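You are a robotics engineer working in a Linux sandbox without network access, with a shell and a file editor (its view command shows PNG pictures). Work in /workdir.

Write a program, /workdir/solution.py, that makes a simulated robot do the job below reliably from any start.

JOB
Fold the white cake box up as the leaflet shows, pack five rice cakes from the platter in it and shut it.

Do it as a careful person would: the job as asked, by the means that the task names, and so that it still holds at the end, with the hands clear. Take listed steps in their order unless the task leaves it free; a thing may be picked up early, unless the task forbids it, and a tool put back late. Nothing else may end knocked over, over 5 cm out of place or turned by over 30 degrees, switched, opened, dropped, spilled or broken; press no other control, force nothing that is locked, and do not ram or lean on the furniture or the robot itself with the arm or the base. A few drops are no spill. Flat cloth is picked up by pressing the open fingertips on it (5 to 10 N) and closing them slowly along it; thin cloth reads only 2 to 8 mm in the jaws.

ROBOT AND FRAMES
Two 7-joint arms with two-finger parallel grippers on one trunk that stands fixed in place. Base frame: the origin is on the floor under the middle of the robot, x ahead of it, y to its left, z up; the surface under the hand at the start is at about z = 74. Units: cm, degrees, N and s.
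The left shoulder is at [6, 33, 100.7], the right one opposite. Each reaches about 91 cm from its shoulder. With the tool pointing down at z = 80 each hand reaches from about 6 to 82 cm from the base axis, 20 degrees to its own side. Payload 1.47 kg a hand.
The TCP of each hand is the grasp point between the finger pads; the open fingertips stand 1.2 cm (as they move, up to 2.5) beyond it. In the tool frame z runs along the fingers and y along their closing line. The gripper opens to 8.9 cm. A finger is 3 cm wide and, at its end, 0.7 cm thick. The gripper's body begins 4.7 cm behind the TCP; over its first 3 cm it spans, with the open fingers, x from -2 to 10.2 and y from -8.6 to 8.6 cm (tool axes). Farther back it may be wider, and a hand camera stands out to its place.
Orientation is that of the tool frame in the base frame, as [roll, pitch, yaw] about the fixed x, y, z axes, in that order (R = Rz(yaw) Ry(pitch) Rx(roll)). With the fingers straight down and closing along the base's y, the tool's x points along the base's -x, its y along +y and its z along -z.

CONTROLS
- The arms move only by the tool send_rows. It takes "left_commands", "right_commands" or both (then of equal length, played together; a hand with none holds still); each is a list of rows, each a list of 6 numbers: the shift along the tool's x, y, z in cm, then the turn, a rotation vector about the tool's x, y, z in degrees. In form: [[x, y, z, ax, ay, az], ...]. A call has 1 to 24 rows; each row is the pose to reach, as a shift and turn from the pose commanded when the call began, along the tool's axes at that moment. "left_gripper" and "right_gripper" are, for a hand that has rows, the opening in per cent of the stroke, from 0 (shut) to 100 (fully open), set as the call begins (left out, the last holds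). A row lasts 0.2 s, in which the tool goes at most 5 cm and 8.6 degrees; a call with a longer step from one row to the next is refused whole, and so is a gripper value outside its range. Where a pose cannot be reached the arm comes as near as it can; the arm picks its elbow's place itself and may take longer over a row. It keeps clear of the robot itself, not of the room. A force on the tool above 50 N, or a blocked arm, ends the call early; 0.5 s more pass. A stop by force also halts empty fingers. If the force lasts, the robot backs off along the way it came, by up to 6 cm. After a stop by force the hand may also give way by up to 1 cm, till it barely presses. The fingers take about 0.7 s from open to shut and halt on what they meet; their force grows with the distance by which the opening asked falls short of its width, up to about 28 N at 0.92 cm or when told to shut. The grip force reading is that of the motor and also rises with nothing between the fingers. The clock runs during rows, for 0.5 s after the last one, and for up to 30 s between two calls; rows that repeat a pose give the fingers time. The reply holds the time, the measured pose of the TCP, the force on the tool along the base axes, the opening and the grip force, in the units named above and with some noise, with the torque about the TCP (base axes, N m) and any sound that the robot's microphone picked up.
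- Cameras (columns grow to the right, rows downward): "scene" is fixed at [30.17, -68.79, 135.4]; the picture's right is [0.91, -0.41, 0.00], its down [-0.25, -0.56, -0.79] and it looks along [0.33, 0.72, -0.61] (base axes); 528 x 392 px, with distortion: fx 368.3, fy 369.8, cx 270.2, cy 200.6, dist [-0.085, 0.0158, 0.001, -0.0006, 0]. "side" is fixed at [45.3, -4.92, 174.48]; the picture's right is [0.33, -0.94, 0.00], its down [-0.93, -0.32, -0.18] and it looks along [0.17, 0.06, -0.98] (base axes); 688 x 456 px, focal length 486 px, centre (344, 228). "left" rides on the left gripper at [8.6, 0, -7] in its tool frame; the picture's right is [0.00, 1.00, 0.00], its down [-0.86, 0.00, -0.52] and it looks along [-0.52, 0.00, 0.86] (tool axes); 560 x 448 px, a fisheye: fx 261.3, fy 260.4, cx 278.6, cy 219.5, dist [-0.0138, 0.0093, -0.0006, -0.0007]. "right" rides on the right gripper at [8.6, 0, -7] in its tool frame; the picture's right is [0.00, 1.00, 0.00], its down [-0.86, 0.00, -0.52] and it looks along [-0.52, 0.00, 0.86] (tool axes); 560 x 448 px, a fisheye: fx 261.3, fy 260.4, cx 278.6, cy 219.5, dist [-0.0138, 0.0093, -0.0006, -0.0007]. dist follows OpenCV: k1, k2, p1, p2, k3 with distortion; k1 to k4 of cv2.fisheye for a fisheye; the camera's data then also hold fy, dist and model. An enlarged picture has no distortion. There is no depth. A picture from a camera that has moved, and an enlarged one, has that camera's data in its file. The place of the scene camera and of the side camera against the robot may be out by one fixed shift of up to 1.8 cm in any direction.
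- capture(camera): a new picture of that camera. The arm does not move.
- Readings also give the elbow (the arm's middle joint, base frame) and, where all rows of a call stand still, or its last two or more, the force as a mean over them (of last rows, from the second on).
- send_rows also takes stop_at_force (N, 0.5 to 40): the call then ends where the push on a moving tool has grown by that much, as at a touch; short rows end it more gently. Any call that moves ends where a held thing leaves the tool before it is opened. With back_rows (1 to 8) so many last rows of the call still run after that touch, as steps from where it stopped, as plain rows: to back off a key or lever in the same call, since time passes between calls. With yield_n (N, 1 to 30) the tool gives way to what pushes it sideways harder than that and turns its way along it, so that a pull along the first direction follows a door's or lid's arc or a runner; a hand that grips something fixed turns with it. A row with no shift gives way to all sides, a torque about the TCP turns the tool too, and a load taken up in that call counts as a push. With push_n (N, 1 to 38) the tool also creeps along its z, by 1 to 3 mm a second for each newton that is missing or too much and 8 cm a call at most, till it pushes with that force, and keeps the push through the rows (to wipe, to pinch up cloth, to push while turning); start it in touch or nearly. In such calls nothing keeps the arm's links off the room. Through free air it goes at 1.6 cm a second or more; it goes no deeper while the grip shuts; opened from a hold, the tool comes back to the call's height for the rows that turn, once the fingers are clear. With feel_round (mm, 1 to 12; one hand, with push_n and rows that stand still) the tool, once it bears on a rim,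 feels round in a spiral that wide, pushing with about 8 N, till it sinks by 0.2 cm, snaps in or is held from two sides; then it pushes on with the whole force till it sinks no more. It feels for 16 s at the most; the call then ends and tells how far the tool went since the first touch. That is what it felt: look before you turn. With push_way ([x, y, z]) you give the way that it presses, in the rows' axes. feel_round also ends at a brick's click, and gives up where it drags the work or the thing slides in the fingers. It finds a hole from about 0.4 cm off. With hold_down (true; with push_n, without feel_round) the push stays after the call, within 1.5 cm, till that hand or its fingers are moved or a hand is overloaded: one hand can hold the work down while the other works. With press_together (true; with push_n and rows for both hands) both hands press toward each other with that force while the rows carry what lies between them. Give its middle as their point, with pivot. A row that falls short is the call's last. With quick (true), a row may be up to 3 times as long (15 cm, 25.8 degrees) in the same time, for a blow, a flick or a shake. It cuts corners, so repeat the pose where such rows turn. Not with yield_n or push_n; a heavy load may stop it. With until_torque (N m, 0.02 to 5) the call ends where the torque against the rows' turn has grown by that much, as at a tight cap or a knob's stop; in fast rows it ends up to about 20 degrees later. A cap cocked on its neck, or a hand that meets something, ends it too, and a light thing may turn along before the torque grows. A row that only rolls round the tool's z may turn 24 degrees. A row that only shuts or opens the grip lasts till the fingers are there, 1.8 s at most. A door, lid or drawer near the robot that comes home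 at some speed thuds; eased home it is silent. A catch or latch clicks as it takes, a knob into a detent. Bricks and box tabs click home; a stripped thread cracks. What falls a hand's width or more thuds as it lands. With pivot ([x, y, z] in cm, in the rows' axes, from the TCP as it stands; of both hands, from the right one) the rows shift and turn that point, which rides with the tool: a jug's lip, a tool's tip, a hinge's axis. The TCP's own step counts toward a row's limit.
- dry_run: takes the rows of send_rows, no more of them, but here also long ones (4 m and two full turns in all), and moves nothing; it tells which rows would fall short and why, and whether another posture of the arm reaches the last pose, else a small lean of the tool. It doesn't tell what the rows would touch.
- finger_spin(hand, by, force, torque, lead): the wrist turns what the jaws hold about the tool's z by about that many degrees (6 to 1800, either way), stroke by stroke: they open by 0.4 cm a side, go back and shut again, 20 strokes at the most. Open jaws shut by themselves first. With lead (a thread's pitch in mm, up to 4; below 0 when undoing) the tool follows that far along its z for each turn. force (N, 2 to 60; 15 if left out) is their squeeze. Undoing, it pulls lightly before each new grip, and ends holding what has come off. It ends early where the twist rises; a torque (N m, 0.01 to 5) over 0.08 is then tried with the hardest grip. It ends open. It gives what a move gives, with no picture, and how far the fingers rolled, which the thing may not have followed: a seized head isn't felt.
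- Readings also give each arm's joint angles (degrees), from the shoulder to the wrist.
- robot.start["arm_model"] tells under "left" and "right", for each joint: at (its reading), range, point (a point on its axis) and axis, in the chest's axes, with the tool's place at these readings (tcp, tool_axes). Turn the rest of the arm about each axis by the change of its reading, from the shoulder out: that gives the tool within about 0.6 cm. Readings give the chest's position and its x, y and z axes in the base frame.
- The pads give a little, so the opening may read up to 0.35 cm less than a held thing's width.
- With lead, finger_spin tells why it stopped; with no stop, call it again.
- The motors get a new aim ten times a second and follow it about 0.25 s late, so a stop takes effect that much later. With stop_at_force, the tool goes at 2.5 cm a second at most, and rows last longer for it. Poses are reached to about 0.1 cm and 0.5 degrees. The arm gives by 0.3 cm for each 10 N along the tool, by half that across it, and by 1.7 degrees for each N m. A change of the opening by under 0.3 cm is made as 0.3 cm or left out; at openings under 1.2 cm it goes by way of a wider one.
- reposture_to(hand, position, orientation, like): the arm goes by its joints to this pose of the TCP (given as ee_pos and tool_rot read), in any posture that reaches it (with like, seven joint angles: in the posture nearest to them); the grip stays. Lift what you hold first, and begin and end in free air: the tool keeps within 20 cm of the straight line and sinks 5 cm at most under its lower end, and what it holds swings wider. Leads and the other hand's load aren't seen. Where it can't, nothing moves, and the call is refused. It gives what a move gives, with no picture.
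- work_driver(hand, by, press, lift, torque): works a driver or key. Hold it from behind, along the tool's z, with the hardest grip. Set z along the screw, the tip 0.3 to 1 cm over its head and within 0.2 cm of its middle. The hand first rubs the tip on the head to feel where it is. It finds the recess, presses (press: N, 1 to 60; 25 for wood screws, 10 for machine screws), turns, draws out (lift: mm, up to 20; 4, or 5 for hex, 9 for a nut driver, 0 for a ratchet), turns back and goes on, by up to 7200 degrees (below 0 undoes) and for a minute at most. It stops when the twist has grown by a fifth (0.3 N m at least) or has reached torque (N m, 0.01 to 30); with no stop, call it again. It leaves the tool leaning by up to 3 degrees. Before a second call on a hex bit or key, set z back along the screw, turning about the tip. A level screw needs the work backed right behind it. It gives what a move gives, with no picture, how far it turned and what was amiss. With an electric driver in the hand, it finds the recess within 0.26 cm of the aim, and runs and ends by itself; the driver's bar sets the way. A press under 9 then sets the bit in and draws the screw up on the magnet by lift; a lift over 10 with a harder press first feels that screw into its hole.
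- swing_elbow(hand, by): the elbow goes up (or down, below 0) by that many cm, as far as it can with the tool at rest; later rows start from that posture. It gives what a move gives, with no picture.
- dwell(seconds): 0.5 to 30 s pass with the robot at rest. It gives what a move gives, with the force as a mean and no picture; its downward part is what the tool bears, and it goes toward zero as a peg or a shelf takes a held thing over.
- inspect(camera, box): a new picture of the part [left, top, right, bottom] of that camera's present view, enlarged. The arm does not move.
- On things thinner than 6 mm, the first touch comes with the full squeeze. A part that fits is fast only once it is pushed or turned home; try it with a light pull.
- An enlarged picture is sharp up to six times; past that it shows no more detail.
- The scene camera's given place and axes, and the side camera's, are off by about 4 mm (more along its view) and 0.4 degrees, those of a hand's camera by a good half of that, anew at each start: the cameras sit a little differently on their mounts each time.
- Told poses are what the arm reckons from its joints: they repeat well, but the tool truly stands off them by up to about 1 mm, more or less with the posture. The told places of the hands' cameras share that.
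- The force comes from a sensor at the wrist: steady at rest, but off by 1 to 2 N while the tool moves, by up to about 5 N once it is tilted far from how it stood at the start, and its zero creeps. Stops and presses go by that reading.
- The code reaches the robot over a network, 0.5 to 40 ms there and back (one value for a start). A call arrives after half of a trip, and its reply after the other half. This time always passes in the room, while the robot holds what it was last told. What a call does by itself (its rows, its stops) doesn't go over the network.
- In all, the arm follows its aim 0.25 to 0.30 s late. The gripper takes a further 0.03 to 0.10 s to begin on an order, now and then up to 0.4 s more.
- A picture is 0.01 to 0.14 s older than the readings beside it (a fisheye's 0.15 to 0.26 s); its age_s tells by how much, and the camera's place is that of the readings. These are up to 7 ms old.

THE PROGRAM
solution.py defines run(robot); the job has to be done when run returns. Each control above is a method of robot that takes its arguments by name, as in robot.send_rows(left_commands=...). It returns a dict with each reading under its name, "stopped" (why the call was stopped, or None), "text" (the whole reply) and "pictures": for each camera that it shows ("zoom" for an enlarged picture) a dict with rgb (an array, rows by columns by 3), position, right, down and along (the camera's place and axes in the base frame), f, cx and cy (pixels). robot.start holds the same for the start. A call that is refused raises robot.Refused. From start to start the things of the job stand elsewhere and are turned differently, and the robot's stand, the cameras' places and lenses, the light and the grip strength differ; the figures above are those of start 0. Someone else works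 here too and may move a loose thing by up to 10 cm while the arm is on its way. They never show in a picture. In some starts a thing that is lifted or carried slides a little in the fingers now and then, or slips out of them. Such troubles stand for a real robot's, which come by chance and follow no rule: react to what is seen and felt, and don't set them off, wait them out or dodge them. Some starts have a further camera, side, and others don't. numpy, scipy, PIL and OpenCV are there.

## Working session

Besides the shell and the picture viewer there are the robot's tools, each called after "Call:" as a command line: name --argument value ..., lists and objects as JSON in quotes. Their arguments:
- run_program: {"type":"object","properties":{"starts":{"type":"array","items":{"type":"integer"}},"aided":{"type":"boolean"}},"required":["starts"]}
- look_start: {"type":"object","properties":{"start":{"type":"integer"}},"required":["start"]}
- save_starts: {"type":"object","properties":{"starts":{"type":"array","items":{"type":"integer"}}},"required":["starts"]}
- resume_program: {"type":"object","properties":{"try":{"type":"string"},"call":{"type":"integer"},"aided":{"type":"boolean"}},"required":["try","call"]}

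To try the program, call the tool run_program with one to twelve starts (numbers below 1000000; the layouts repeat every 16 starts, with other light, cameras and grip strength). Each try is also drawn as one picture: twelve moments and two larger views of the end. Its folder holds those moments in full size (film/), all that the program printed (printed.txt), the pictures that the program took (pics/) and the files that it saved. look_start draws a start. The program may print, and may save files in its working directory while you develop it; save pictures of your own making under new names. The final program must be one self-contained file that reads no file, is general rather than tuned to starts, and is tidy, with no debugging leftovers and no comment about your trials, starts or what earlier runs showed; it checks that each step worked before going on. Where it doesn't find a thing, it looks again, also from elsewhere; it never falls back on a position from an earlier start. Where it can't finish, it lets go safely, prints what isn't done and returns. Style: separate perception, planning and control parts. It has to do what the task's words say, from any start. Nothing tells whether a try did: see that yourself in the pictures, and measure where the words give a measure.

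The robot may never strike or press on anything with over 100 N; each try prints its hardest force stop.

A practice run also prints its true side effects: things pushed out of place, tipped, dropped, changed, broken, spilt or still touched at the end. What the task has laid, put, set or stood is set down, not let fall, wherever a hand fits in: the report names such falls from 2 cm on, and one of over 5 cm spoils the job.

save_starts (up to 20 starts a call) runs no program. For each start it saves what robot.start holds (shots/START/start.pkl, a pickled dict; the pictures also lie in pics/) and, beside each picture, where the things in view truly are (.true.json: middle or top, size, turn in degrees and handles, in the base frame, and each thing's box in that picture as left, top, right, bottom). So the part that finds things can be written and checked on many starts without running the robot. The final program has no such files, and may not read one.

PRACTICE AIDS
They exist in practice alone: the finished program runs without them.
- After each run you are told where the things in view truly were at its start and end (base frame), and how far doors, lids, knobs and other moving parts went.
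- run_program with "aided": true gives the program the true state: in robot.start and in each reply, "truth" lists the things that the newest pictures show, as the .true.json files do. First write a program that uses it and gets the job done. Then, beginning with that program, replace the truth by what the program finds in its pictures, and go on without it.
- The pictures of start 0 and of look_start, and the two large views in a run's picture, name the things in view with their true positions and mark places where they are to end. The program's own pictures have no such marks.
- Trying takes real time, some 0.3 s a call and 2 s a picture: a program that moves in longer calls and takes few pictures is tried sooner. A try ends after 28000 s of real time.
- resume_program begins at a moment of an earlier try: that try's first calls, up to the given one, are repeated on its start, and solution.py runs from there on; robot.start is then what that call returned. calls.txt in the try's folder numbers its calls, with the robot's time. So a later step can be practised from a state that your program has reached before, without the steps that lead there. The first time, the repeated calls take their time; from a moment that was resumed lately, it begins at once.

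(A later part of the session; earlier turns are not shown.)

View /workdir/pics/sheet_scene.png

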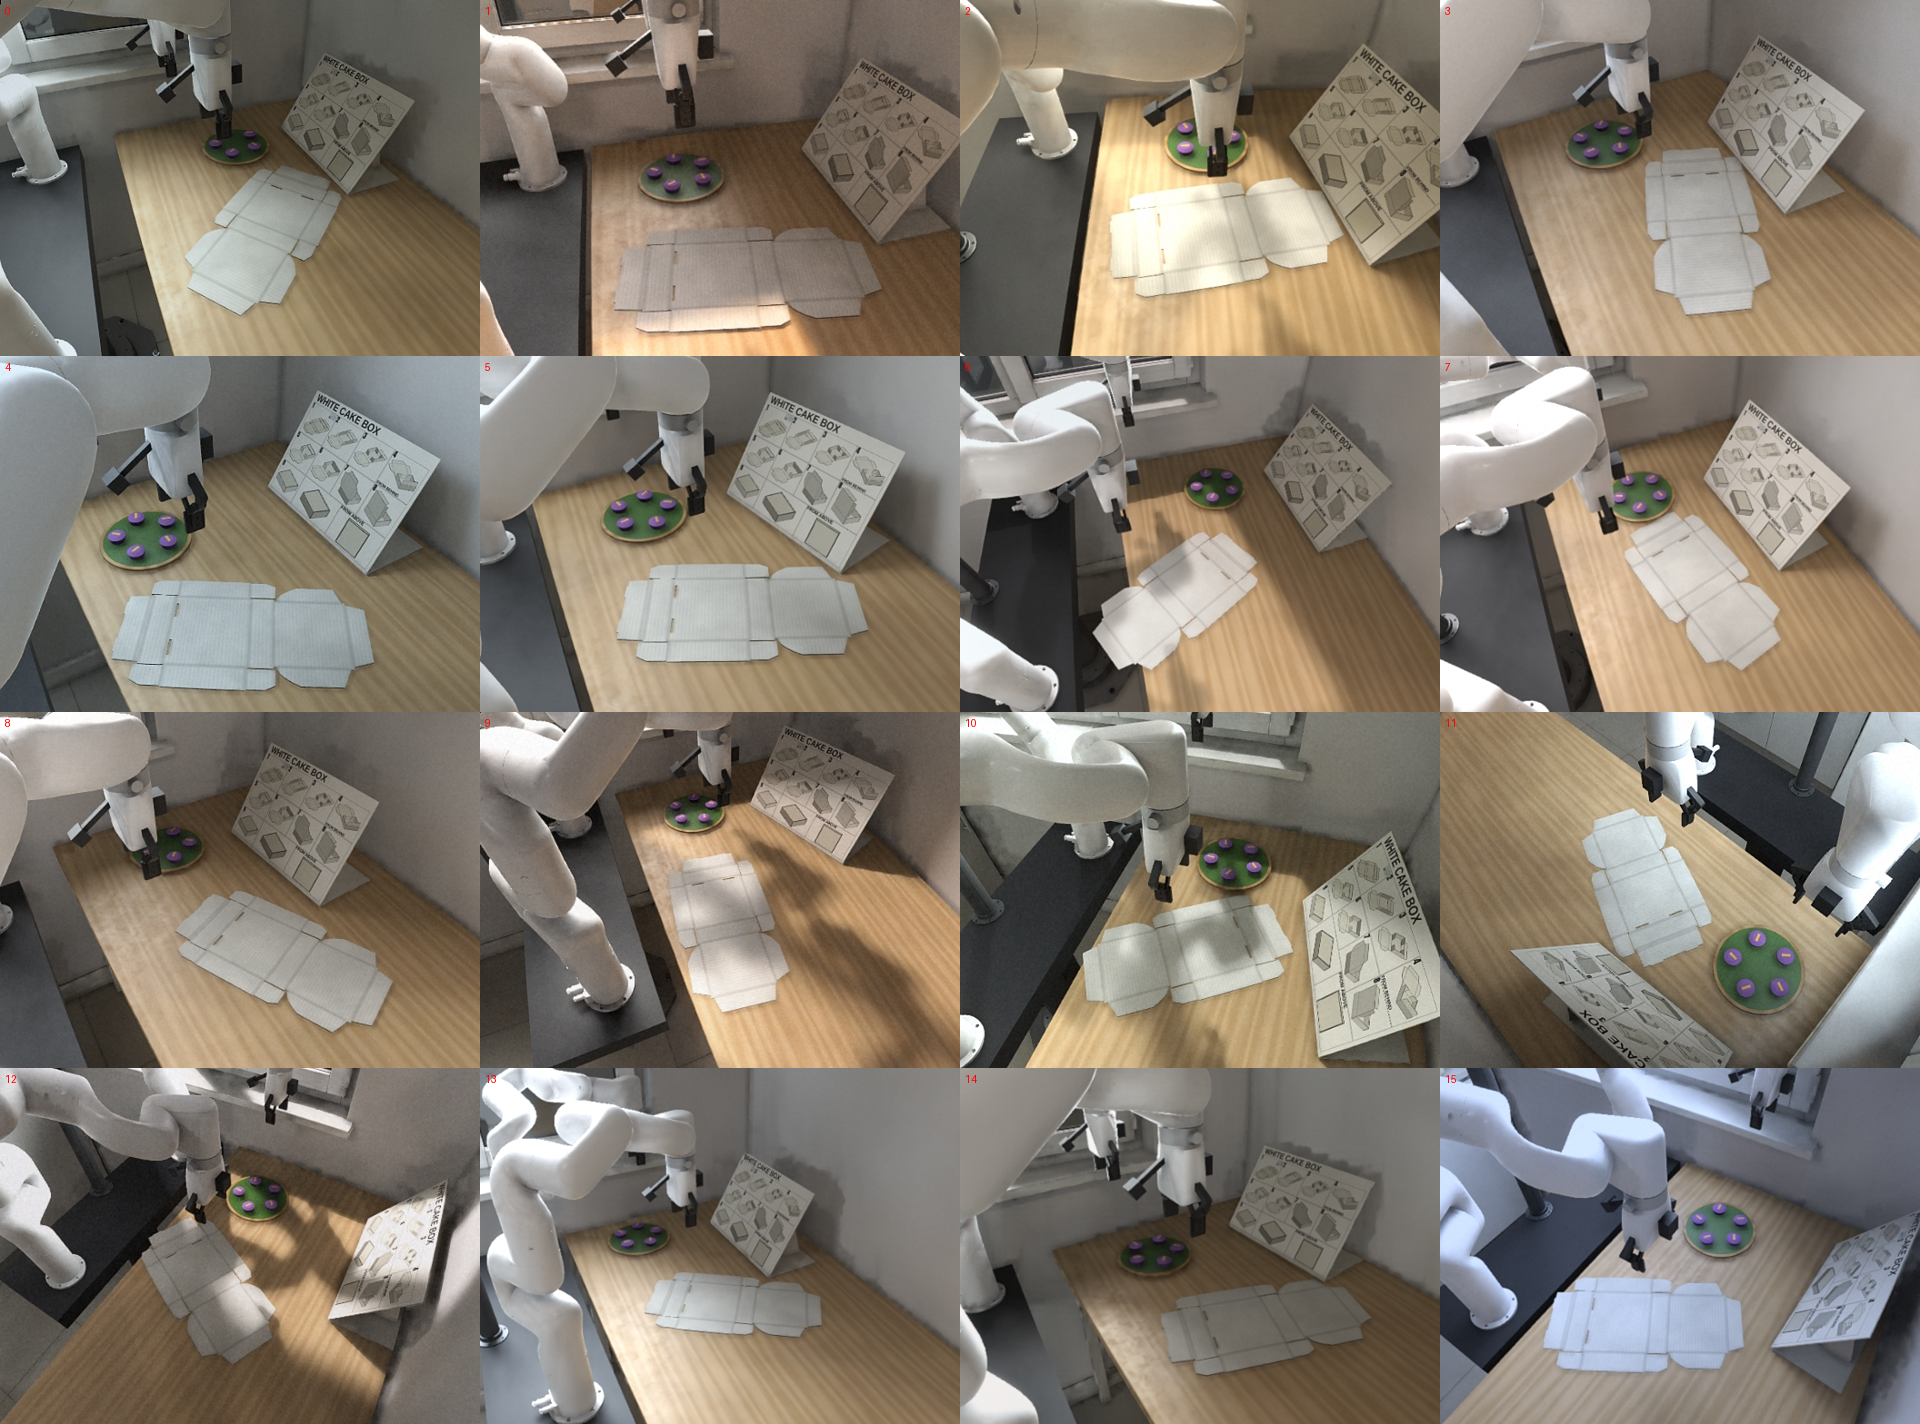

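```bash
cd /workdir && python3 - <<'E'
import pickle, json, numpy as np
for i in range(16):
    T={}
    for cam in ['scene','right','left','side']:
        for t in json.load(open(f'shots/{i}/pics/000_{cam}.true.json'))['things']:
            T[(t['name'],tuple(t.get('centre',[])))]=t
    b=[t for t in T.values() if t['name']=='white cake box'][0]
    c=np.array(b['centre']);a=np.radians(b['yaw'])
    R=np.array([[np.cos(a),-np.sin(a),0],[np.sin(a),np.cos(a),0],[0,0,1]])
    for t in T.values():
        if 'pivot' in t:
            print(i,t['name'][15:],'c',np.round((t['centre']-c)@R,1),'piv',np.round((t['pivot']-c)@R,1),'ax',np.round(np.array(t['axis'])@R,1),t['shut_open'],[np.round((h-c)@R,1) for h in t.get('handles',[])])
E
```

```text
0 right back ear c [11.1 10.6  0. ] piv [11.1  7.9  0. ] ax [1. 0. 0.] [90.0, 0.0] [array([10.7, 12.6,  0. ])]
0 right lid wing c [10.1 21.   0. ] piv [ 8.2 20.7  0. ] ax [ 0. -1.  0.] [90.0, 0.0] [array([11.5, 22.1,  0. ])]
0 back wall c [ 0.  10.6  0. ] piv [0.1 8.2 0. ] ax [1. 0. 0.] [90.0, 0.0] []
0 right side c [11.  0.  0.] piv [8.7 0.  0. ] ax [ 0. -1.  0.] [90.0, 0.0] []
0 lid c [ 0.1 20.7  0. ] piv [ 0. 13.  0.] ax [1. 0. 0.] [90.0, 0.0] []
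0 lid flap c [ 0.  30.3  0. ] piv [ 0.  28.3  0. ] ax [1. 0. 0.] [90.0, 0.0] [array([ 0. , 31.5,  0. ])]
0 left back ear c [-11.   10.6   0. ] piv [-11.1   7.9   0. ] ax [1. 0. 0.] [90.0, 0.0] [array([-10.1,  12.6,   0. ])]
0 right front ear c [ 11.  -10.7   0. ] piv [11.1 -7.8  0. ] ax [-1. -0.  0.] [90.0, 0.0] [array([ 10.6, -13. ,   0. ])]
1 left side c [-11.1  -0.    0. ] piv [-8.6 -0.1  0. ] ax [-0.  1.  0.] [90.0, 0.0] []
1 front wall c [ -0.1 -10.6   0. ] piv [-0.  -8.3  0. ] ax [-1. -0.  0.] [90.0, 0.0] []
1 left front ear c [-11.  -10.8   0. ] piv [-11.1  -7.9   0. ] ax [-1. -0.  0.] [90.0, 0.0] [array([-10.1, -13.1,   0. ])]
1 wall top c [ -0.1 -13.4   0. ] piv [ -0. -13.   0.] ax [-1. -0.  0.] [90.0, 0.0] []
1 inner wall c [ -0.  -16.1   0. ] piv [  0.  -13.6   0. ] ax [-1. -0.  0.] [90.0, 0.0] [array([ -0. , -17.6,   0. ])]
1 back wall c [-0.  10.5  0. ] piv [-0.1  8.1  0. ] ax [1. 0. 0.] [90.0, 0.0] []
1 left back ear c [-11.   10.5   0. ] piv [-11.1   7.8   0. ] ax [1. 0. 0.] [90.0, 0.0] [array([-10.1,  12.5,   0. ])]
1 right side c [11.  -0.1  0. ] piv [ 8.7 -0.   0. ] ax [ 0. -1.  0.] [90.0, 0.0] []
2 back wall c [ 0.  10.5  0. ] piv [0.  8.1 0. ] ax [1. 0. 0.] [90.0, 0.0] []
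2 right side c [11.1 -0.1  0. ] piv [ 8.7 -0.1  0. ] ax [ 0. -1.  0.] [90.0, 0.0] []
2 right back ear c [11.1 10.5  0. ] piv [11.1  7.8  0. ] ax [1. 0. 0.] [90.0, 0.0] [array([10.6, 12.5,  0. ])]
2 left side c [-11.  -0.   0.] piv [-8.6 -0.   0. ] ax [-0.  1.  0.] [90.0, 0.0] []
2 front wall c [  0.1 -10.6   0. ] piv [ 0.1 -8.2  0. ] ax [-1. -0.  0.] [90.0, 0.0] []
2 left back ear c [-11.   10.5   0. ] piv [-11.1   7.8   0. ] ax [1. 0. 0.] [90.0, 0.0] [array([-10. ,  12.5,   0. ])]
2 wall top c [  0.  -13.4   0. ] piv [  0.1 -13.    0. ] ax [-1. -0.  0.] [90.0, 0.0] []
2 right front ear c [ 11.1 -10.8   0. ] piv [11.2 -7.9  0. ] ax [-1. -0.  0.] [90.0, 0.0] [array([ 10.7, -13.1,   0. ])]
2 lid c [-0.  20.6  0. ] piv [ 0.  12.9  0. ] ax [1. 0. 0.] [90.0, 0.0] []
3 right side c [11.1 -0.1  0. ] piv [ 8.7 -0.1  0. ] ax [-0. -1.  0.] [90.0, 0.0] []
3 right back ear c [11.1 10.4  0. ] piv [11.2  7.7  0. ] ax [ 1. -0.  0.] [90.0, 0.0] [array([10.7, 12.5,  0. ])]
3 right front ear c [ 11.1 -10.8   0. ] piv [11.2 -7.8  0. ] ax [-1.  0.  0.] [90.0, 0.0] [array([ 10.6, -13.1,   0. ])]
3 back wall c [ 0.1 10.6  0. ] piv [0.1 8.1 0. ] ax [ 1. -0.  0.] [90.0, 0.0] []
3 front wall c [  0.  -10.6   0. ] piv [ 0.  -8.2  0. ] ax [-1.  0.  0.] [90.0, 0.0] []
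3 right lid wing c [10.2 20.9  0. ] piv [ 8.4 20.6  0. ] ax [-0. -1.  0.] [90.0, 0.0] [array([11.6, 22. ,  0. ])]
3 wall top c [  0.  -13.3   0. ] piv [ -0. -13.   0.] ax [-1.  0.  0.] [90.0, 0.0] []
3 inner wall c [  0.  -16.1   0. ] piv [ -0.  -13.7   0. ] ax [-1.  0.  0.] [90.0, 0.0] [array([ -0. , -17.6,   0. ])]
4 front wall c [ -0.  -10.6   0. ] piv [-0.  -8.2  0. ] ax [-1.  0.  0.] [90.0, 0.0] []
4 wall top c [  0.  -13.3   0. ] piv [  0.  -12.9   0. ] ax [-1.  0.  0.] [90.0, 0.0] []
4 right side c [11.1 -0.   0. ] piv [ 8.7 -0.   0. ] ax [-0. -1.  0.] [90.0, 0.0] []
4 left side c [-11.  -0.   0.] piv [-8.5 -0.   0. ] ax [0. 1. 0.] [90.0, 0.0] []
4 inner wall c [ -0. -16.   0.] piv [  0.  -13.6   0. ] ax [-1.  0.  0.] [90.0, 0.0] [array([ -0. , -17.6,   0. ])]
4 right front ear c [ 11.1 -10.8   0. ] piv [11.1 -7.8  0. ] ax [-1.  0.  0.] [90.0, 0.0] [array([ 10.6, -13.1,   0. ])]
4 back wall c [ 0.1 10.5  0. ] piv [0.1 8.1 0. ] ax [ 1. -0.  0.] [90.0, 0.0] []
4 left front ear c [-11.  -10.8   0. ] piv [-11.1  -7.8   0. ] ax [-1.  0.  0.] [90.0, 0.0] [array([-10.1, -13. ,   0. ])]
5 left side c [-11.    0.1   0. ] piv [-8.7  0.1  0. ] ax [0. 1. 0.] [90.0, 0.0] []
5 left front ear c [-11.2 -10.7   0. ] piv [-11.3  -7.7   0. ] ax [-1.  0.  0.] [90.0, 0.0] [array([-10.2, -13. ,   0. ])]
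5 front wall c [ -0.1 -10.6   0. ] piv [-0.1 -8.2  0. ] ax [-1.  0.  0.] [90.0, 0.0] []
5 wall top c [ -0.2 -13.3   0. ] piv [ -0.1 -13.    0. ] ax [-1.  0.  0.] [90.0, 0.0] []
5 inner wall c [ -0.2 -16.    0. ] piv [ -0.1 -13.6   0. ] ax [-1.  0.  0.] [90.0, 0.0] [array([ -0.2, -17.6,   0. ])]
5 left back ear c [-10.9  10.6   0. ] piv [-11.1   7.9   0. ] ax [ 1. -0.  0.] [90.0, 0.0] [array([-10. ,  12.6,   0. ])]
5 back wall c [ 0.1 10.6  0. ] piv [0.  8.1 0. ] ax [ 1. -0.  0.] [90.0, 0.0] []
5 right side c [11.  -0.1  0. ] piv [ 8.6 -0.   0. ] ax [-0. -1.  0.] [90.0, 0.0] []
6 right back ear c [10.9 10.6  0. ] piv [11.   7.9  0. ] ax [1. 0. 0.] [90.0, 0.0] [array([10.5, 12.7,  0. ])]
6 right lid wing c [ 9.8 21.   0. ] piv [ 8.  20.7  0. ] ax [ 0. -1.  0.] [90.0, 0.0] [array([11.2, 22.1,  0. ])]
6 back wall c [-0.1 10.6  0. ] piv [-0.1  8.2  0. ] ax [1. 0. 0.] [90.0, 0.0] []
6 lid c [-0.2 20.7  0. ] piv [-0.1 13.   0. ] ax [1. 0. 0.] [90.0, 0.0] []
6 right side c [11.   0.1  0. ] piv [8.6 0.  0. ] ax [ 0. -1.  0.] [90.0, 0.0] []
6 lid flap c [-0.3 30.3  0. ] piv [-0.2 28.3  0. ] ax [1. 0. 0.] [90.0, 0.0] [array([-0.2, 31.5,  0. ])]
6 left back ear c [-11.1  10.4   0. ] piv [-11.3   7.7   0. ] ax [1. 0. 0.] [90.0, 0.0] [array([-10.2,  12.6,   0. ])]
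6 left lid wing c [-10.2  20.9   0. ] piv [-8.4 20.6  0. ] ax [-0.  1.  0.] [90.0, 0.0] [array([-11.7,  21.9,   0. ])]
6 right front ear c [ 11.1 -10.6   0. ] piv [11.1 -7.8  0. ] ax [-1. -0.  0.] [90.0, 0.0] [array([ 10.7, -13. ,   0. ])]
7 right side c [11.1 -0.1  0. ] piv [ 8.6 -0.1  0. ] ax [-0. -1.  0.] [90.0, 0.0] []
7 right front ear c [ 11.  -10.9   0. ] piv [11.1 -8.   0. ] ax [-1.  0.  0.] [90.0, 0.0] [array([ 10.6, -13.2,   0. ])]
7 inner wall c [ -0.1 -16.1   0. ] piv [ -0.1 -13.6   0. ] ax [-1.  0.  0.] [90.0, 0.0] [array([ -0.1, -17.6,   0. ])]
7 right back ear c [11.1 10.4  0. ] piv [11.2  7.7  0. ] ax [ 1. -0.  0.] [90.0, 0.0] [array([10.7, 12.5,  0. ])]
7 wall top c [ -0.  -13.3   0. ] piv [ -0.1 -13.    0. ] ax [-1.  0.  0.] [90.0, 0.0] []
7 front wall c [ -0.  -10.6   0. ] piv [-0.1 -8.2  0. ] ax [-1.  0.  0.] [90.0, 0.0] []
7 back wall c [ 0.1 10.6  0. ] piv [0.1 8.1 0. ] ax [ 1. -0.  0.] [90.0, 0.0] []
7 right lid wing c [10.2 20.8  0. ] piv [ 8.4 20.6  0. ] ax [-0. -1.  0.] [90.0, 0.0] [array([11.5, 21.9,  0. ])]
8 right front ear c [ 11.1 -10.6   0. ] piv [11.2 -7.7  0. ] ax [-1. -0.  0.] [90.0, 0.0] [array([ 10.7, -13. ,   0. ])]
8 right side c [11.1  0.1  0. ] piv [8.7 0.1 0. ] ax [ 0. -1.  0.] [90.0, 0.0] []
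8 wall top c [  0.1 -13.3   0. ] piv [  0.1 -13.    0. ] ax [-1. -0.  0.] [90.0, 0.0] []
8 inner wall c [  0.1 -16.    0. ] piv [  0.1 -13.6   0. ] ax [-1. -0.  0.] [90.0, 0.0] [array([  0.2, -17.6,   0. ])]
8 front wall c [  0.1 -10.6   0. ] piv [ 0.1 -8.1  0. ] ax [-1. -0.  0.] [90.0, 0.0] []
8 right back ear c [10.9 10.6  0. ] piv [11.1  7.9  0. ] ax [1. 0. 0.] [90.0, 0.0] [array([10.5, 12.6,  0. ])]
8 left front ear c [-11.  -10.9   0. ] piv [-11.1  -7.9   0. ] ax [-1. -0.  0.] [90.0, 0.0] [array([-10. , -13.1,   0. ])]
8 back wall c [-0.1 10.6  0. ] piv [-0.1  8.1  0. ] ax [1. 0. 0.] [90.0, 0.0] []
9 wall top c [  0.  -13.3   0. ] piv [  0.  -12.9   0. ] ax [-1. -0.  0.] [90.0, 0.0] []
9 inner wall c [ -0.  -15.9   0. ] piv [ -0.  -13.6   0. ] ax [-1. -0.  0.] [90.0, 0.0] [array([  0. , -17.6,   0. ])]
9 front wall c [  0.  -10.6   0. ] piv [ 0.  -8.1  0. ] ax [-1. -0.  0.] [90.0, 0.0] []
9 left front ear c [-11.  -10.7   0. ] piv [-11.1  -7.8   0. ] ax [-1. -0.  0.] [90.0, 0.0] [array([-10.1, -13. ,   0. ])]
9 right front ear c [ 11.  -10.7   0. ] piv [11.1 -7.8  0. ] ax [-1. -0.  0.] [90.0, 0.0] [array([ 10.6, -13. ,   0. ])]
9 left side c [-11.1  -0.    0. ] piv [-8.6  0.   0. ] ax [-0.  1.  0.] [90.0, 0.0] []
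9 right side c [11.1  0.   0. ] piv [ 8.6 -0.   0. ] ax [ 0. -1.  0.] [90.0, 0.0] []
9 back wall c [-0.  10.6  0. ] piv [-0.   8.2  0. ] ax [1. 0. 0.] [90.0, 0.0] []
10 back wall c [-0.  10.5  0. ] piv [0.  8.1 0. ] ax [1. 0. 0.] [90.0, 0.0] []
10 left back ear c [-11.1  10.4   0. ] piv [-11.1   7.7   0. ] ax [1. 0. 0.] [90.0, 0.0] [array([-10.1,  12.5,   0. ])]
10 lid c [-0.1 20.6  0. ] piv [-0.1 12.9  0. ] ax [1. 0. 0.] [90.0, 0.0] []
10 right back ear c [11.  10.6  0. ] piv [11.1  7.8  0. ] ax [1. 0. 0.] [90.0, 0.0] [array([10.6, 12.6,  0. ])]
10 left side c [-11.1  -0.2   0. ] piv [-8.7 -0.1  0. ] ax [-0.  1.  0.] [90.0, 0.0] []
10 right side c [11.1  0.   0. ] piv [ 8.7 -0.   0. ] ax [ 0. -1.  0.] [90.0, 0.0] []
10 left lid wing c [-10.2  20.9   0. ] piv [-8.3 20.5  0. ] ax [-0.  1.  0.] [90.0, 0.0] [array([-11.5,  21.9,   0. ])]
10 right lid wing c [ 9.9 20.9  0. ] piv [ 8.1 20.7  0. ] ax [ 0. -1.  0.] [90.0, 0.0] [array([11.3, 22.1,  0. ])]
10 front wall c [  0.1 -10.7   0. ] piv [ 0.1 -8.2  0. ] ax [-1. -0.  0.] [90.0, 0.0] []
11 right side c [11.  -0.1  0. ] piv [ 8.7 -0.1  0. ] ax [-0. -1.  0.] [90.0, 0.0] []
11 right back ear c [11.1 10.4  0. ] piv [11.2  7.8  0. ] ax [ 1. -0.  0.] [90.0, 0.0] [array([10.7, 12.4,  0. ])]
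11 back wall c [ 0.  10.6  0. ] piv [0.1 8.1 0. ] ax [ 1. -0.  0.] [90.0, 0.0] []
11 right front ear c [ 11.  -10.9   0. ] piv [11.1 -7.9  0. ] ax [-1.  0.  0.] [90.0, 0.0] [array([ 10.5, -13.1,   0. ])]
11 front wall c [ -0.  -10.6   0. ] piv [-0.  -8.2  0. ] ax [-1.  0.  0.] [90.0, 0.0] []
11 wall top c [ -0.1 -13.3   0. ] piv [ -0.1 -13.    0. ] ax [-1.  0.  0.] [90.0, 0.0] []
11 right lid wing c [10.2 20.9  0. ] piv [ 8.3 20.5  0. ] ax [-0. -1.  0.] [90.0, 0.0] [array([11.5, 21.9,  0. ])]
11 left side c [-11.    0.1   0. ] piv [-8.7  0.1  0. ] ax [0. 1. 0.] [90.0, 0.0] []
12 left side c [-11.    0.1   0. ] piv [-8.7  0.1  0. ] ax [0. 1. 0.] [90.0, 0.0] []
12 left back ear c [-11.   10.6   0. ] piv [-11.1   7.9   0. ] ax [ 1. -0.  0.] [90.0, 0.0] [array([-10. ,  12.6,   0. ])]
12 back wall c [ 0.1 10.6  0. ] piv [-0.   8.2  0. ] ax [ 1. -0.  0.] [90.0, 0.0] []
12 left front ear c [-11.1 -10.7   0. ] piv [-11.2  -7.7   0. ] ax [-1.  0.  0.] [90.0, 0.0] [array([-10.1, -12.9,   0. ])]
12 front wall c [ -0.  -10.6   0. ] piv [-0.  -8.1  0. ] ax [-1.  0.  0.] [90.0, 0.0] []
12 wall top c [ -0.1 -13.3   0. ] piv [ -0.  -12.9   0. ] ax [-1.  0.  0.] [90.0, 0.0] []
12 right side c [11.  -0.1  0. ] piv [ 8.7 -0.1  0. ] ax [-0. -1.  0.] [90.0, 0.0] []
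12 inner wall c [ -0.1 -16.    0. ] piv [ -0.1 -13.6   0. ] ax [-1.  0.  0.] [90.0, 0.0] [array([ -0.1, -17.6,   0. ])]
13 front wall c [  0.  -10.6   0. ] piv [ 0.1 -8.1  0. ] ax [-1.  0.  0.] [90.0, 0.0] []
13 wall top c [  0.  -13.3   0. ] piv [  0. -13.   0.] ax [-1.  0.  0.] [90.0, 0.0] []
13 left front ear c [-11.  -10.7   0. ] piv [-11.1  -7.8   0. ] ax [-1.  0.  0.] [90.0, 0.0] [array([-10. , -13.1,   0. ])]
13 inner wall c [  0.1 -16.    0. ] piv [  0.1 -13.7   0. ] ax [-1.  0.  0.] [90.0, 0.0] [array([  0. , -17.5,   0. ])]
13 left side c [-11.   0.   0.] piv [-8.7  0.   0. ] ax [0. 1. 0.] [90.0, 0.0] []
13 right front ear c [ 11.1 -10.7   0. ] piv [11.2 -7.8  0. ] ax [-1.  0.  0.] [90.0, 0.0] [array([ 10.7, -13. ,   0. ])]
13 right side c [11.1  0.   0. ] piv [ 8.7 -0.   0. ] ax [-0. -1.  0.] [90.0, 0.0] []
13 back wall c [-0.  10.6  0. ] piv [0.  8.2 0. ] ax [ 1. -0.  0.] [90.0, 0.0] []
14 wall top c [ -0.2 -13.3   0. ] piv [ -0.2 -13.    0. ] ax [-1.  0.  0.] [90.0, 0.0] []
14 inner wall c [ -0.2 -16.    0. ] piv [ -0.2 -13.6   0. ] ax [-1.  0.  0.] [90.0, 0.0] [array([ -0.2, -17.5,   0. ])]
14 front wall c [ -0.2 -10.5   0. ] piv [-0.1 -8.2  0. ] ax [-1.  0.  0.] [90.0, 0.0] []
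14 right front ear c [ 10.9 -10.8   0. ] piv [11.  -7.9  0. ] ax [-1.  0.  0.] [90.0, 0.0] [array([ 10.5, -13.1,   0. ])]
14 left front ear c [-11.2 -10.6   0. ] piv [-11.2  -7.7   0. ] ax [-1.  0.  0.] [90.0, 0.0] [array([-10.2, -12.9,   0. ])]
14 right side c [11. -0.  0.] piv [ 8.6 -0.   0. ] ax [-0. -1.  0.] [90.0, 0.0] []
14 left side c [-11.1   0.1   0. ] piv [-8.7  0.1  0. ] ax [0. 1. 0.] [90.0, 0.0] []
14 back wall c [ 0.1 10.6  0. ] piv [0.  8.2 0. ] ax [ 1. -0.  0.] [90.0, 0.0] []
15 back wall c [-0.  10.5  0. ] piv [-0.   8.2  0. ] ax [1. 0. 0.] [90.0, 0.0] []
15 left back ear c [-11.1  10.4   0. ] piv [-11.2   7.8   0. ] ax [1. 0. 0.] [90.0, 0.0] [array([-10.1,  12.5,   0. ])]
15 lid c [-0.1 20.6  0. ] piv [-0.  12.9  0. ] ax [1. 0. 0.] [90.0, 0.0] []
15 left lid wing c [-10.1  20.9   0. ] piv [-8.3 20.6  0. ] ax [-0.  1.  0.] [90.0, 0.0] [array([-11.5,  22. ,   0. ])]
15 right back ear c [11.  10.6  0. ] piv [11.1  7.9  0. ] ax [1. 0. 0.] [90.0, 0.0] [array([10.5, 12.6,  0. ])]
15 left side c [-11.1  -0.    0. ] piv [-8.7 -0.1  0. ] ax [-0.  1.  0.] [90.0, 0.0] []
15 right lid wing c [10. 21.  0.] piv [ 8.1 20.7  0. ] ax [ 0. -1.  0.] [90.0, 0.0] [array([11.3, 22.1,  0. ])]
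15 right side c [11.1  0.   0. ] piv [8.7 0.1 0. ] ax [ 0. -1.  0.] [90.0, 0.0] []
15 lid flap c [-0.2 30.3  0. ] piv [-0.2 28.3  0. ] ax [1. 0. 0.] [90.0, 0.0] [array([-0.2, 31.5,  0. ])]
```

```bash
cd /workdir && cat > solution.py <<'E'
import numpy as np
from scipy.spatial.transform import Rotation as Rot
def run(robot):
    s=robot.start
    def go(hand,p,rpy):
        nonlocal s
        p0=np.array(s[hand+'_ee_pos']);R0=Rot.from_euler('xyz',s[hand+'_tool_rot'],degrees=True)
        R1=Rot.from_euler('xyz',rpy,degrees=True)
        d=R0.inv().apply(np.array(p)-p0); w=(R0.inv()*R1).as_rotvec(degrees=True)
        n=int(max(np.linalg.norm(d)/3,np.linalg.norm(w)/6))+1
        rows=[list(np.r_[d,w]*(i+1)/n) for i in range(n)]
        s=robot.send_rows(**{hand+'_commands':rows})
        print(s['text'], list(s.get('pictures',{})))
    go('right',[72,0,112],[180,-25,180])
    r=robot.capture(camera='right')
    for bx in ([130,60,430,300],[170,170,290,266],[270,170,390,266],[170,100,290,196],[270,100,390,196],[170,240,290,336],[270,240,390,336]):
        r=robot.inspect(camera='right',box=bx)
E
```

```text
(no output)
```

Call:
run_program --starts '[0]'

```text
start 0: the program ran to its end; ended at 2 s after 9 calls; force stops 0; side effects: none; picture: runs/003_start0/film.png
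truly, at the start (base frame, cm): white cake box middle [65.1, -12.0, 74.1], turned 126.0 degrees; rice cake middle [62.5, 15.6, 76.1], turned -145.0 degrees; white cake box inside top [64.9, -12.1, 74.3], turned 126.0 degrees; rice cake middle [70.6, 16.1, 76.1], turned -78.0 degrees; rice cake middle [59.5, 23.1, 76.1], turned 148.0 degrees; rice cake middle [72.6, 24.0, 76.1], turned -11.0 degrees; rice cake middle [65.8, 28.3, 76.1], turned 56.0 degrees; white cake box right back ear middle [50.0, -9.3, 74.1], turned to 0.0 degrees (shut 90.0, open 0.0); white cake box right lid wing middle [42.2, -16.2, 74.1], turned to 0.0 degrees (shut 90.0, open 0.0); white cake box back wall middle [56.5, -18.2, 74.1], turned to -0.0 degrees (shut 90.0, open 0.0); white cake box right side middle [58.6, -3.1, 74.1], turned to -0.0 degrees (shut 90.0, open 0.0); white cake box lid middle [48.3, -24.1, 74.1], turned to 0.0 degrees (shut 90.0, open 0.0); platter middle [66.2, 21.4, 74.5], turned -32.0 degrees; white cake box lid flap middle [40.6, -29.8, 74.1], turned to 0.0 degrees (shut 90.0, open 0.0); white cake box left back ear middle [63.0, -27.1, 74.1], turned to 0.0 degrees (shut 90.0, open 0.0); white cake box right front ear middle [67.3, 3.2, 74.1], turned to -0.0 degrees (shut 90.0, open 0.0)
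truly, at the end (base frame, cm): white cake box middle [65.1, -12.0, 74.1], turned 126.0 degrees; rice cake middle [62.5, 15.6, 76.1], turned -145.0 degrees; white cake box inside top [64.9, -12.1, 74.3], turned 126.0 degrees; rice cake middle [70.6, 16.1, 76.1], turned -78.0 degrees; rice cake middle [59.5, 23.1, 76.1], turned 148.0 degrees; rice cake middle [72.6, 24.0, 76.1], turned -11.0 degrees; rice cake middle [65.8, 28.3, 76.1], turned 56.0 degrees; white cake box right side middle [58.6, -3.1, 74.1], turned to -0.0 degrees (shut 90.0, open 0.0); platter middle [66.2, 21.4, 74.5], turned -32.0 degrees; white cake box right back ear middle [50.0, -9.3, 74.1], turned to 0.0 degrees (shut 90.0, open 0.0); white cake box right front ear middle [67.3, 3.2, 74.1], turned to -0.0 degrees (shut 90.0, open 0.0); white cake box back wall middle [56.5, -18.2, 74.1], turned to -0.0 degrees (shut 90.0, open 0.0); white cake box front wall middle [73.6, -5.8, 74.1], turned to -0.0 degrees (shut 90.0, open 0.0); white cake box wall top middle [75.8, -4.2, 74.1], turned to -0.0 degrees (shut 90.0, open 0.0); white cake box inner wall middle [78.0, -2.6, 74.1], turned to -0.0 degrees (shut 90.0, open 0.0); white cake box left side middle [71.5, -21.0, 74.1], turned to -0.0 degrees (shut 90.0, open 0.0)
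truly, parts that move: white cake box right back ear turns from 90 (shut) to 0 (open) degrees: 0 at the start, 0 to 0 on the way, 0 at the end; white cake box right lid wing turns from 90 (shut) to 0 (open) degrees: 0 at the start, 0 to 0 on the way, 0 at the end; white cake box back wall turns from 90 (shut) to 0 (open) degrees: -0 at the start, -0 to -0 on the way, -0 at the end; white cake box right side turns from 90 (shut) to 0 (open) degrees: -0 at the start, -0 to -0 on the way, -0 at the end; white cake box lid turns from 90 (shut) to 0 (open) degrees: 0 at the start, 0 to 0 on the way, 0 at the end; white cake box lid flap turns from 90 (shut) to 0 (open) degrees: 0 at the start, 0 to 0 on the way, 0 at the end; white cake box left back ear turns from 90 (shut) to 0 (open) degrees: 0 at the start, 0 to 0 on the way, 0 at the end; white cake box right front ear turns from 90 (shut) to 0 (open) degrees: -0 at the start, -0 to -0 on the way, -0 at the end
clock: 1.8
left_ee_pos: [48.57, 30.6, 101.44]
left_tool_rot: [180.0, 0.1, 179.9]
left_wrist_force: [-0.2, -0.1, 0.0]
left_ft_torque: [0.01, -0.03, 0.0]
left_gripper_width: 8.87
left_grasp_force: 0.0
left_joint angles: [29.8, -10.8, -24.6, 119.7, -4.8, 70.2, -172.8]
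left_elbow: [6.4, 35.28, 130.4]
right_ee_pos: [59.22, -5.49, 106.65]
right_tool_rot: [180.0, -11.1, 179.9]
right_wrist_force: [-0.2, 0.2, 0.2]
right_ft_torque: [-0.03, -0.04, 0.01]
right_gripper_width: 8.87
right_grasp_force: 0.0
right_joint angles: [21.9, 48.8, 12.0, 27.1, -3.6, 114.3, -150.5]
right_elbow: [29.2, -22.49, 116.11]
right hand out of reach, approached as far as the arm can: row 5 (row 5: the arm is stretched; short by 3.0 cm and 3.0 degrees)
right joints allow a turn about the tool's z of: [330.0, -20.0]
chest position: [-0.01, 0.01, 100.69]
chest axes: [[1.0, 0.0, 0.0001], [0.0, 1.0, 0.0], [-0.0001, 0.0, 1.0]] []
```

View /workdir/runs/003_start0/pics/002_right.png

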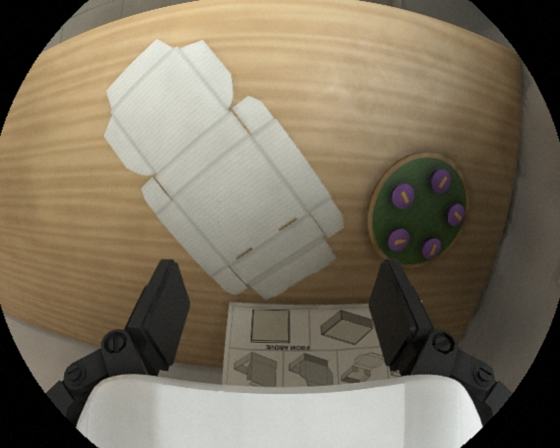

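```bash
cd /workdir && ls runs/003_start0/pics; python3 -c "
import pickle
s=pickle.load(open('shots/0/start.pkl','rb'))
print(s['arm_model'])"; pip list 2>/dev/null
```

```text
000_left.json
000_left.png
000_right.json
000_right.png
000_scene.json
000_scene.png
000_side.json
000_side.png
002_right.json
002_right.png
003_zoom.json
003_zoom.png
004_zoom.json
004_zoom.png
005_zoom.json
005_zoom.png
006_zoom.json
006_zoom.png
007_zoom.json
007_zoom.png
008_zoom.json
008_zoom.png
009_zoom.json
009_zoom.png
{'left': {'at': [29.82, -10.8, -24.57, 119.62, -4.81, 70.21, -172.82], 'range': [[-175.0, 175.0], [-116.0, 118.0], [-175.0, 175.0], [-3.0, 181.0], [-175.0, 175.0], [-95.0, 178.0], [-175.0, 175.0]], 'point': [[6.0, 33.0, 0.0], [6.0, 33.0, 0.0], [1.24, 35.73, 28.78], [6.39, 35.29, 29.68], [41.04, 31.53, 25.39], [41.04, 31.53, 25.39], [48.59, 30.58, 15.7]], 'axis': [[0.0, 0.0, -1.0], [0.4973, 0.8676, 0.0], [0.1626, -0.0932, -0.9823], [0.098, 0.9921, -0.0779], [-0.9339, 0.1187, 0.3374], [0.1264, 0.992, 0.001], [-0.0014, -0.0008, 1.0]], 'slides': [False, False, False, False, False, False, False], 'tcp': [48.61, 30.59, 0.72], 'tool_axes': [[-1.0, 0.0014, -0.0014], [0.0014, 1.0, 0.0008], [0.0014, 0.0008, -1.0]]}, 'right': {'at': [16.05, 1.99, 12.55, 105.23, -0.44, 72.84, -151.23], 'range': [[-175.0, 175.0], [-116.0, 118.0], [-175.0, 175.0], [-3.0, 181.0], [-175.0, 175.0], [-95.0, 178.0], [-175.0, 175.0]], 'point': [[6.0, -33.0, 0.0], [6.0, -33.0, 0.0], [6.98, -32.72, 29.28], [11.58, -30.21, 29.1], [42.31, -13.43, 26.4], [42.31, -13.43, 26.4], [48.97, -9.78, 16.7]], 'axis': [[0.0, 0.0, 1.0], [-0.2765, 0.961, 0.0], [0.0333, 0.0096, 0.9994], [-0.4787, 0.878, 0.0075], [0.8378, 0.4593, -0.2951], [-0.4807, 0.8769, 0.0001], [-0.0002, 0.0, -1.0]], 'slides': [False, False, False, False,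 False, False, False], 'tcp': [48.97, -9.77, 1.72], 'tool_axes': [[-1.0, 0.0006, 0.0002], [0.0006, 1.0, 0.0], [-0.0002, 0.0, -1.0]]}}
```

```bash
cd /workdir && cat > solution.py <<'E'
import numpy as np
def run(robot):
    for bx in ([315,50,405,120],[370,55,460,125],[415,75,505,145],[300,100,390,170],[350,110,440,180],[395,120,485,190],[300,140,440,240]):
        r=robot.inspect(camera='scene',box=bx)
E
```

```text
(no output)
```

Call:
run_program --starts '[4]'

```text
start 4: the program ran to its end; ended at 0 s after 7 calls; force stops 0; side effects: none; picture: runs/004_start4/film.png
truly, at the start (base frame, cm): white cake box middle [49.0, -1.0, 74.1], turned -125.0 degrees; rice cake middle [42.7, 34.8, 76.1], turned 136.0 degrees; white cake box inside top [49.1, -1.1, 74.3], turned -125.0 degrees; rice cake middle [49.6, 39.0, 76.1], turned 69.0 degrees; rice cake middle [55.8, 33.8, 76.1], turned -23.0 degrees; rice cake middle [44.6, 26.9, 76.1], turned -157.0 degrees; rice cake middle [52.7, 26.3, 76.1], turned -90.0 degrees; platter middle [49.1, 32.2, 74.5], turned -111.0 degrees; white cake box front wall middle [40.3, 5.1, 74.1], turned to -0.0 degrees (shut 90.0, open 0.0); white cake box wall top middle [38.1, 6.6, 74.1], turned to -0.0 degrees (shut 90.0, open 0.0); white cake box right side middle [42.6, -10.1, 74.1], turned to -0.0 degrees (shut 90.0, open 0.0); white cake box left side middle [55.3, 8.0, 74.1], turned to -0.0 degrees (shut 90.0, open 0.0); white cake box inner wall middle [35.9, 8.2, 74.1], turned to -0.0 degrees (shut 90.0, open 0.0); white cake box right front ear middle [33.8, -3.9, 74.1], turned to -0.0 degrees (shut 90.0, open 0.0); white cake box back wall middle [57.6, -7.1, 74.1], turned to -0.0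 degrees (shut 90.0, open 0.0); white cake box left front ear middle [46.5, 14.2, 74.1], turned to -0.0 degrees (shut 90.0, open 0.0)
truly, at the end (base frame, cm): white cake box middle [49.0, -1.0, 74.1], turned -125.0 degrees; rice cake middle [42.7, 34.8, 76.1], turned 136.0 degrees; white cake box inside top [49.1, -1.1, 74.3], turned -125.0 degrees; rice cake middle [49.6, 39.0, 76.1], turned 69.0 degrees; rice cake middle [55.8, 33.8, 76.1], turned -23.0 degrees; rice cake middle [44.6, 26.9, 76.1], turned -157.0 degrees; rice cake middle [52.7, 26.3, 76.1], turned -90.0 degrees; platter middle [49.1, 32.2, 74.5], turned -111.0 degrees; white cake box front wall middle [40.3, 5.1, 74.1], turned to -0.0 degrees (shut 90.0, open 0.0); white cake box wall top middle [38.1, 6.6, 74.1], turned to -0.0 degrees (shut 90.0, open 0.0); white cake box right side middle [42.6, -10.1, 74.1], turned to -0.0 degrees (shut 90.0, open 0.0); white cake box left side middle [55.3, 8.0, 74.1], turned to -0.0 degrees (shut 90.0, open 0.0); white cake box inner wall middle [35.9, 8.2, 74.1], turned to -0.0 degrees (shut 90.0, open 0.0); white cake box right front ear middle [33.8, -3.9, 74.1], turned to -0.0 degrees (shut 90.0, open 0.0); white cake box back wall middle [57.6, -7.1, 74.1], turned to -0.0 degrees (shut 90.0, open 0.0); white cake box left front ear middle [46.5, 14.2, 74.1], turned to -0.0 degrees (shut 90.0, open 0.0)
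truly, parts that move: white cake box front wall turns from 90 (shut) to 0 (open) degrees: -0 at the start, -0 to -0 on the way, -0 at the end; white cake box wall top turns from 90 (shut) to 0 (open) degrees: -0 at the start, -0 to -0 on the way, -0 at the end; white cake box right side turns from 90 (shut) to 0 (open) degrees: -0 at the start, -0 to -0 on the way, -0 at the end; white cake box left side turns from 90 (shut) to 0 (open) degrees: -0 at the start, -0 to -0 on the way, -0 at the end; white cake box inner wall turns from 90 (shut) to 0 (open) degrees: -0 at the start, -0 to -0 on the way, -0 at the end; white cake box right front ear turns from 90 (shut) to 0 (open) degrees: -0 at the start, -0 to -0 on the way, -0 at the end; white cake box back wall turns from 90 (shut) to 0 (open) degrees: -0 at the start, -0 to -0 on the way, -0 at the end; white cake box left front ear turns from 90 (shut) to 0 (open) degrees: -0 at the start, -0 to -0 on the way, -0 at the end
```

```bash
cd /workdir && python3 - <<'E'
from PIL import Image
import numpy as np,glob
fs=sorted(glob.glob('runs/004_start4/pics/*zoom.png'))
ims=[Image.open(f).convert('RGB').resize((640,498),Image.LANCZOS) for f in fs[:6]]
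Image.fromarray(np.vstack([np.hstack(ims[:3]),np.hstack(ims[3:6])])).save('pics/leaf.png')
E
```

```text
(no output)
```

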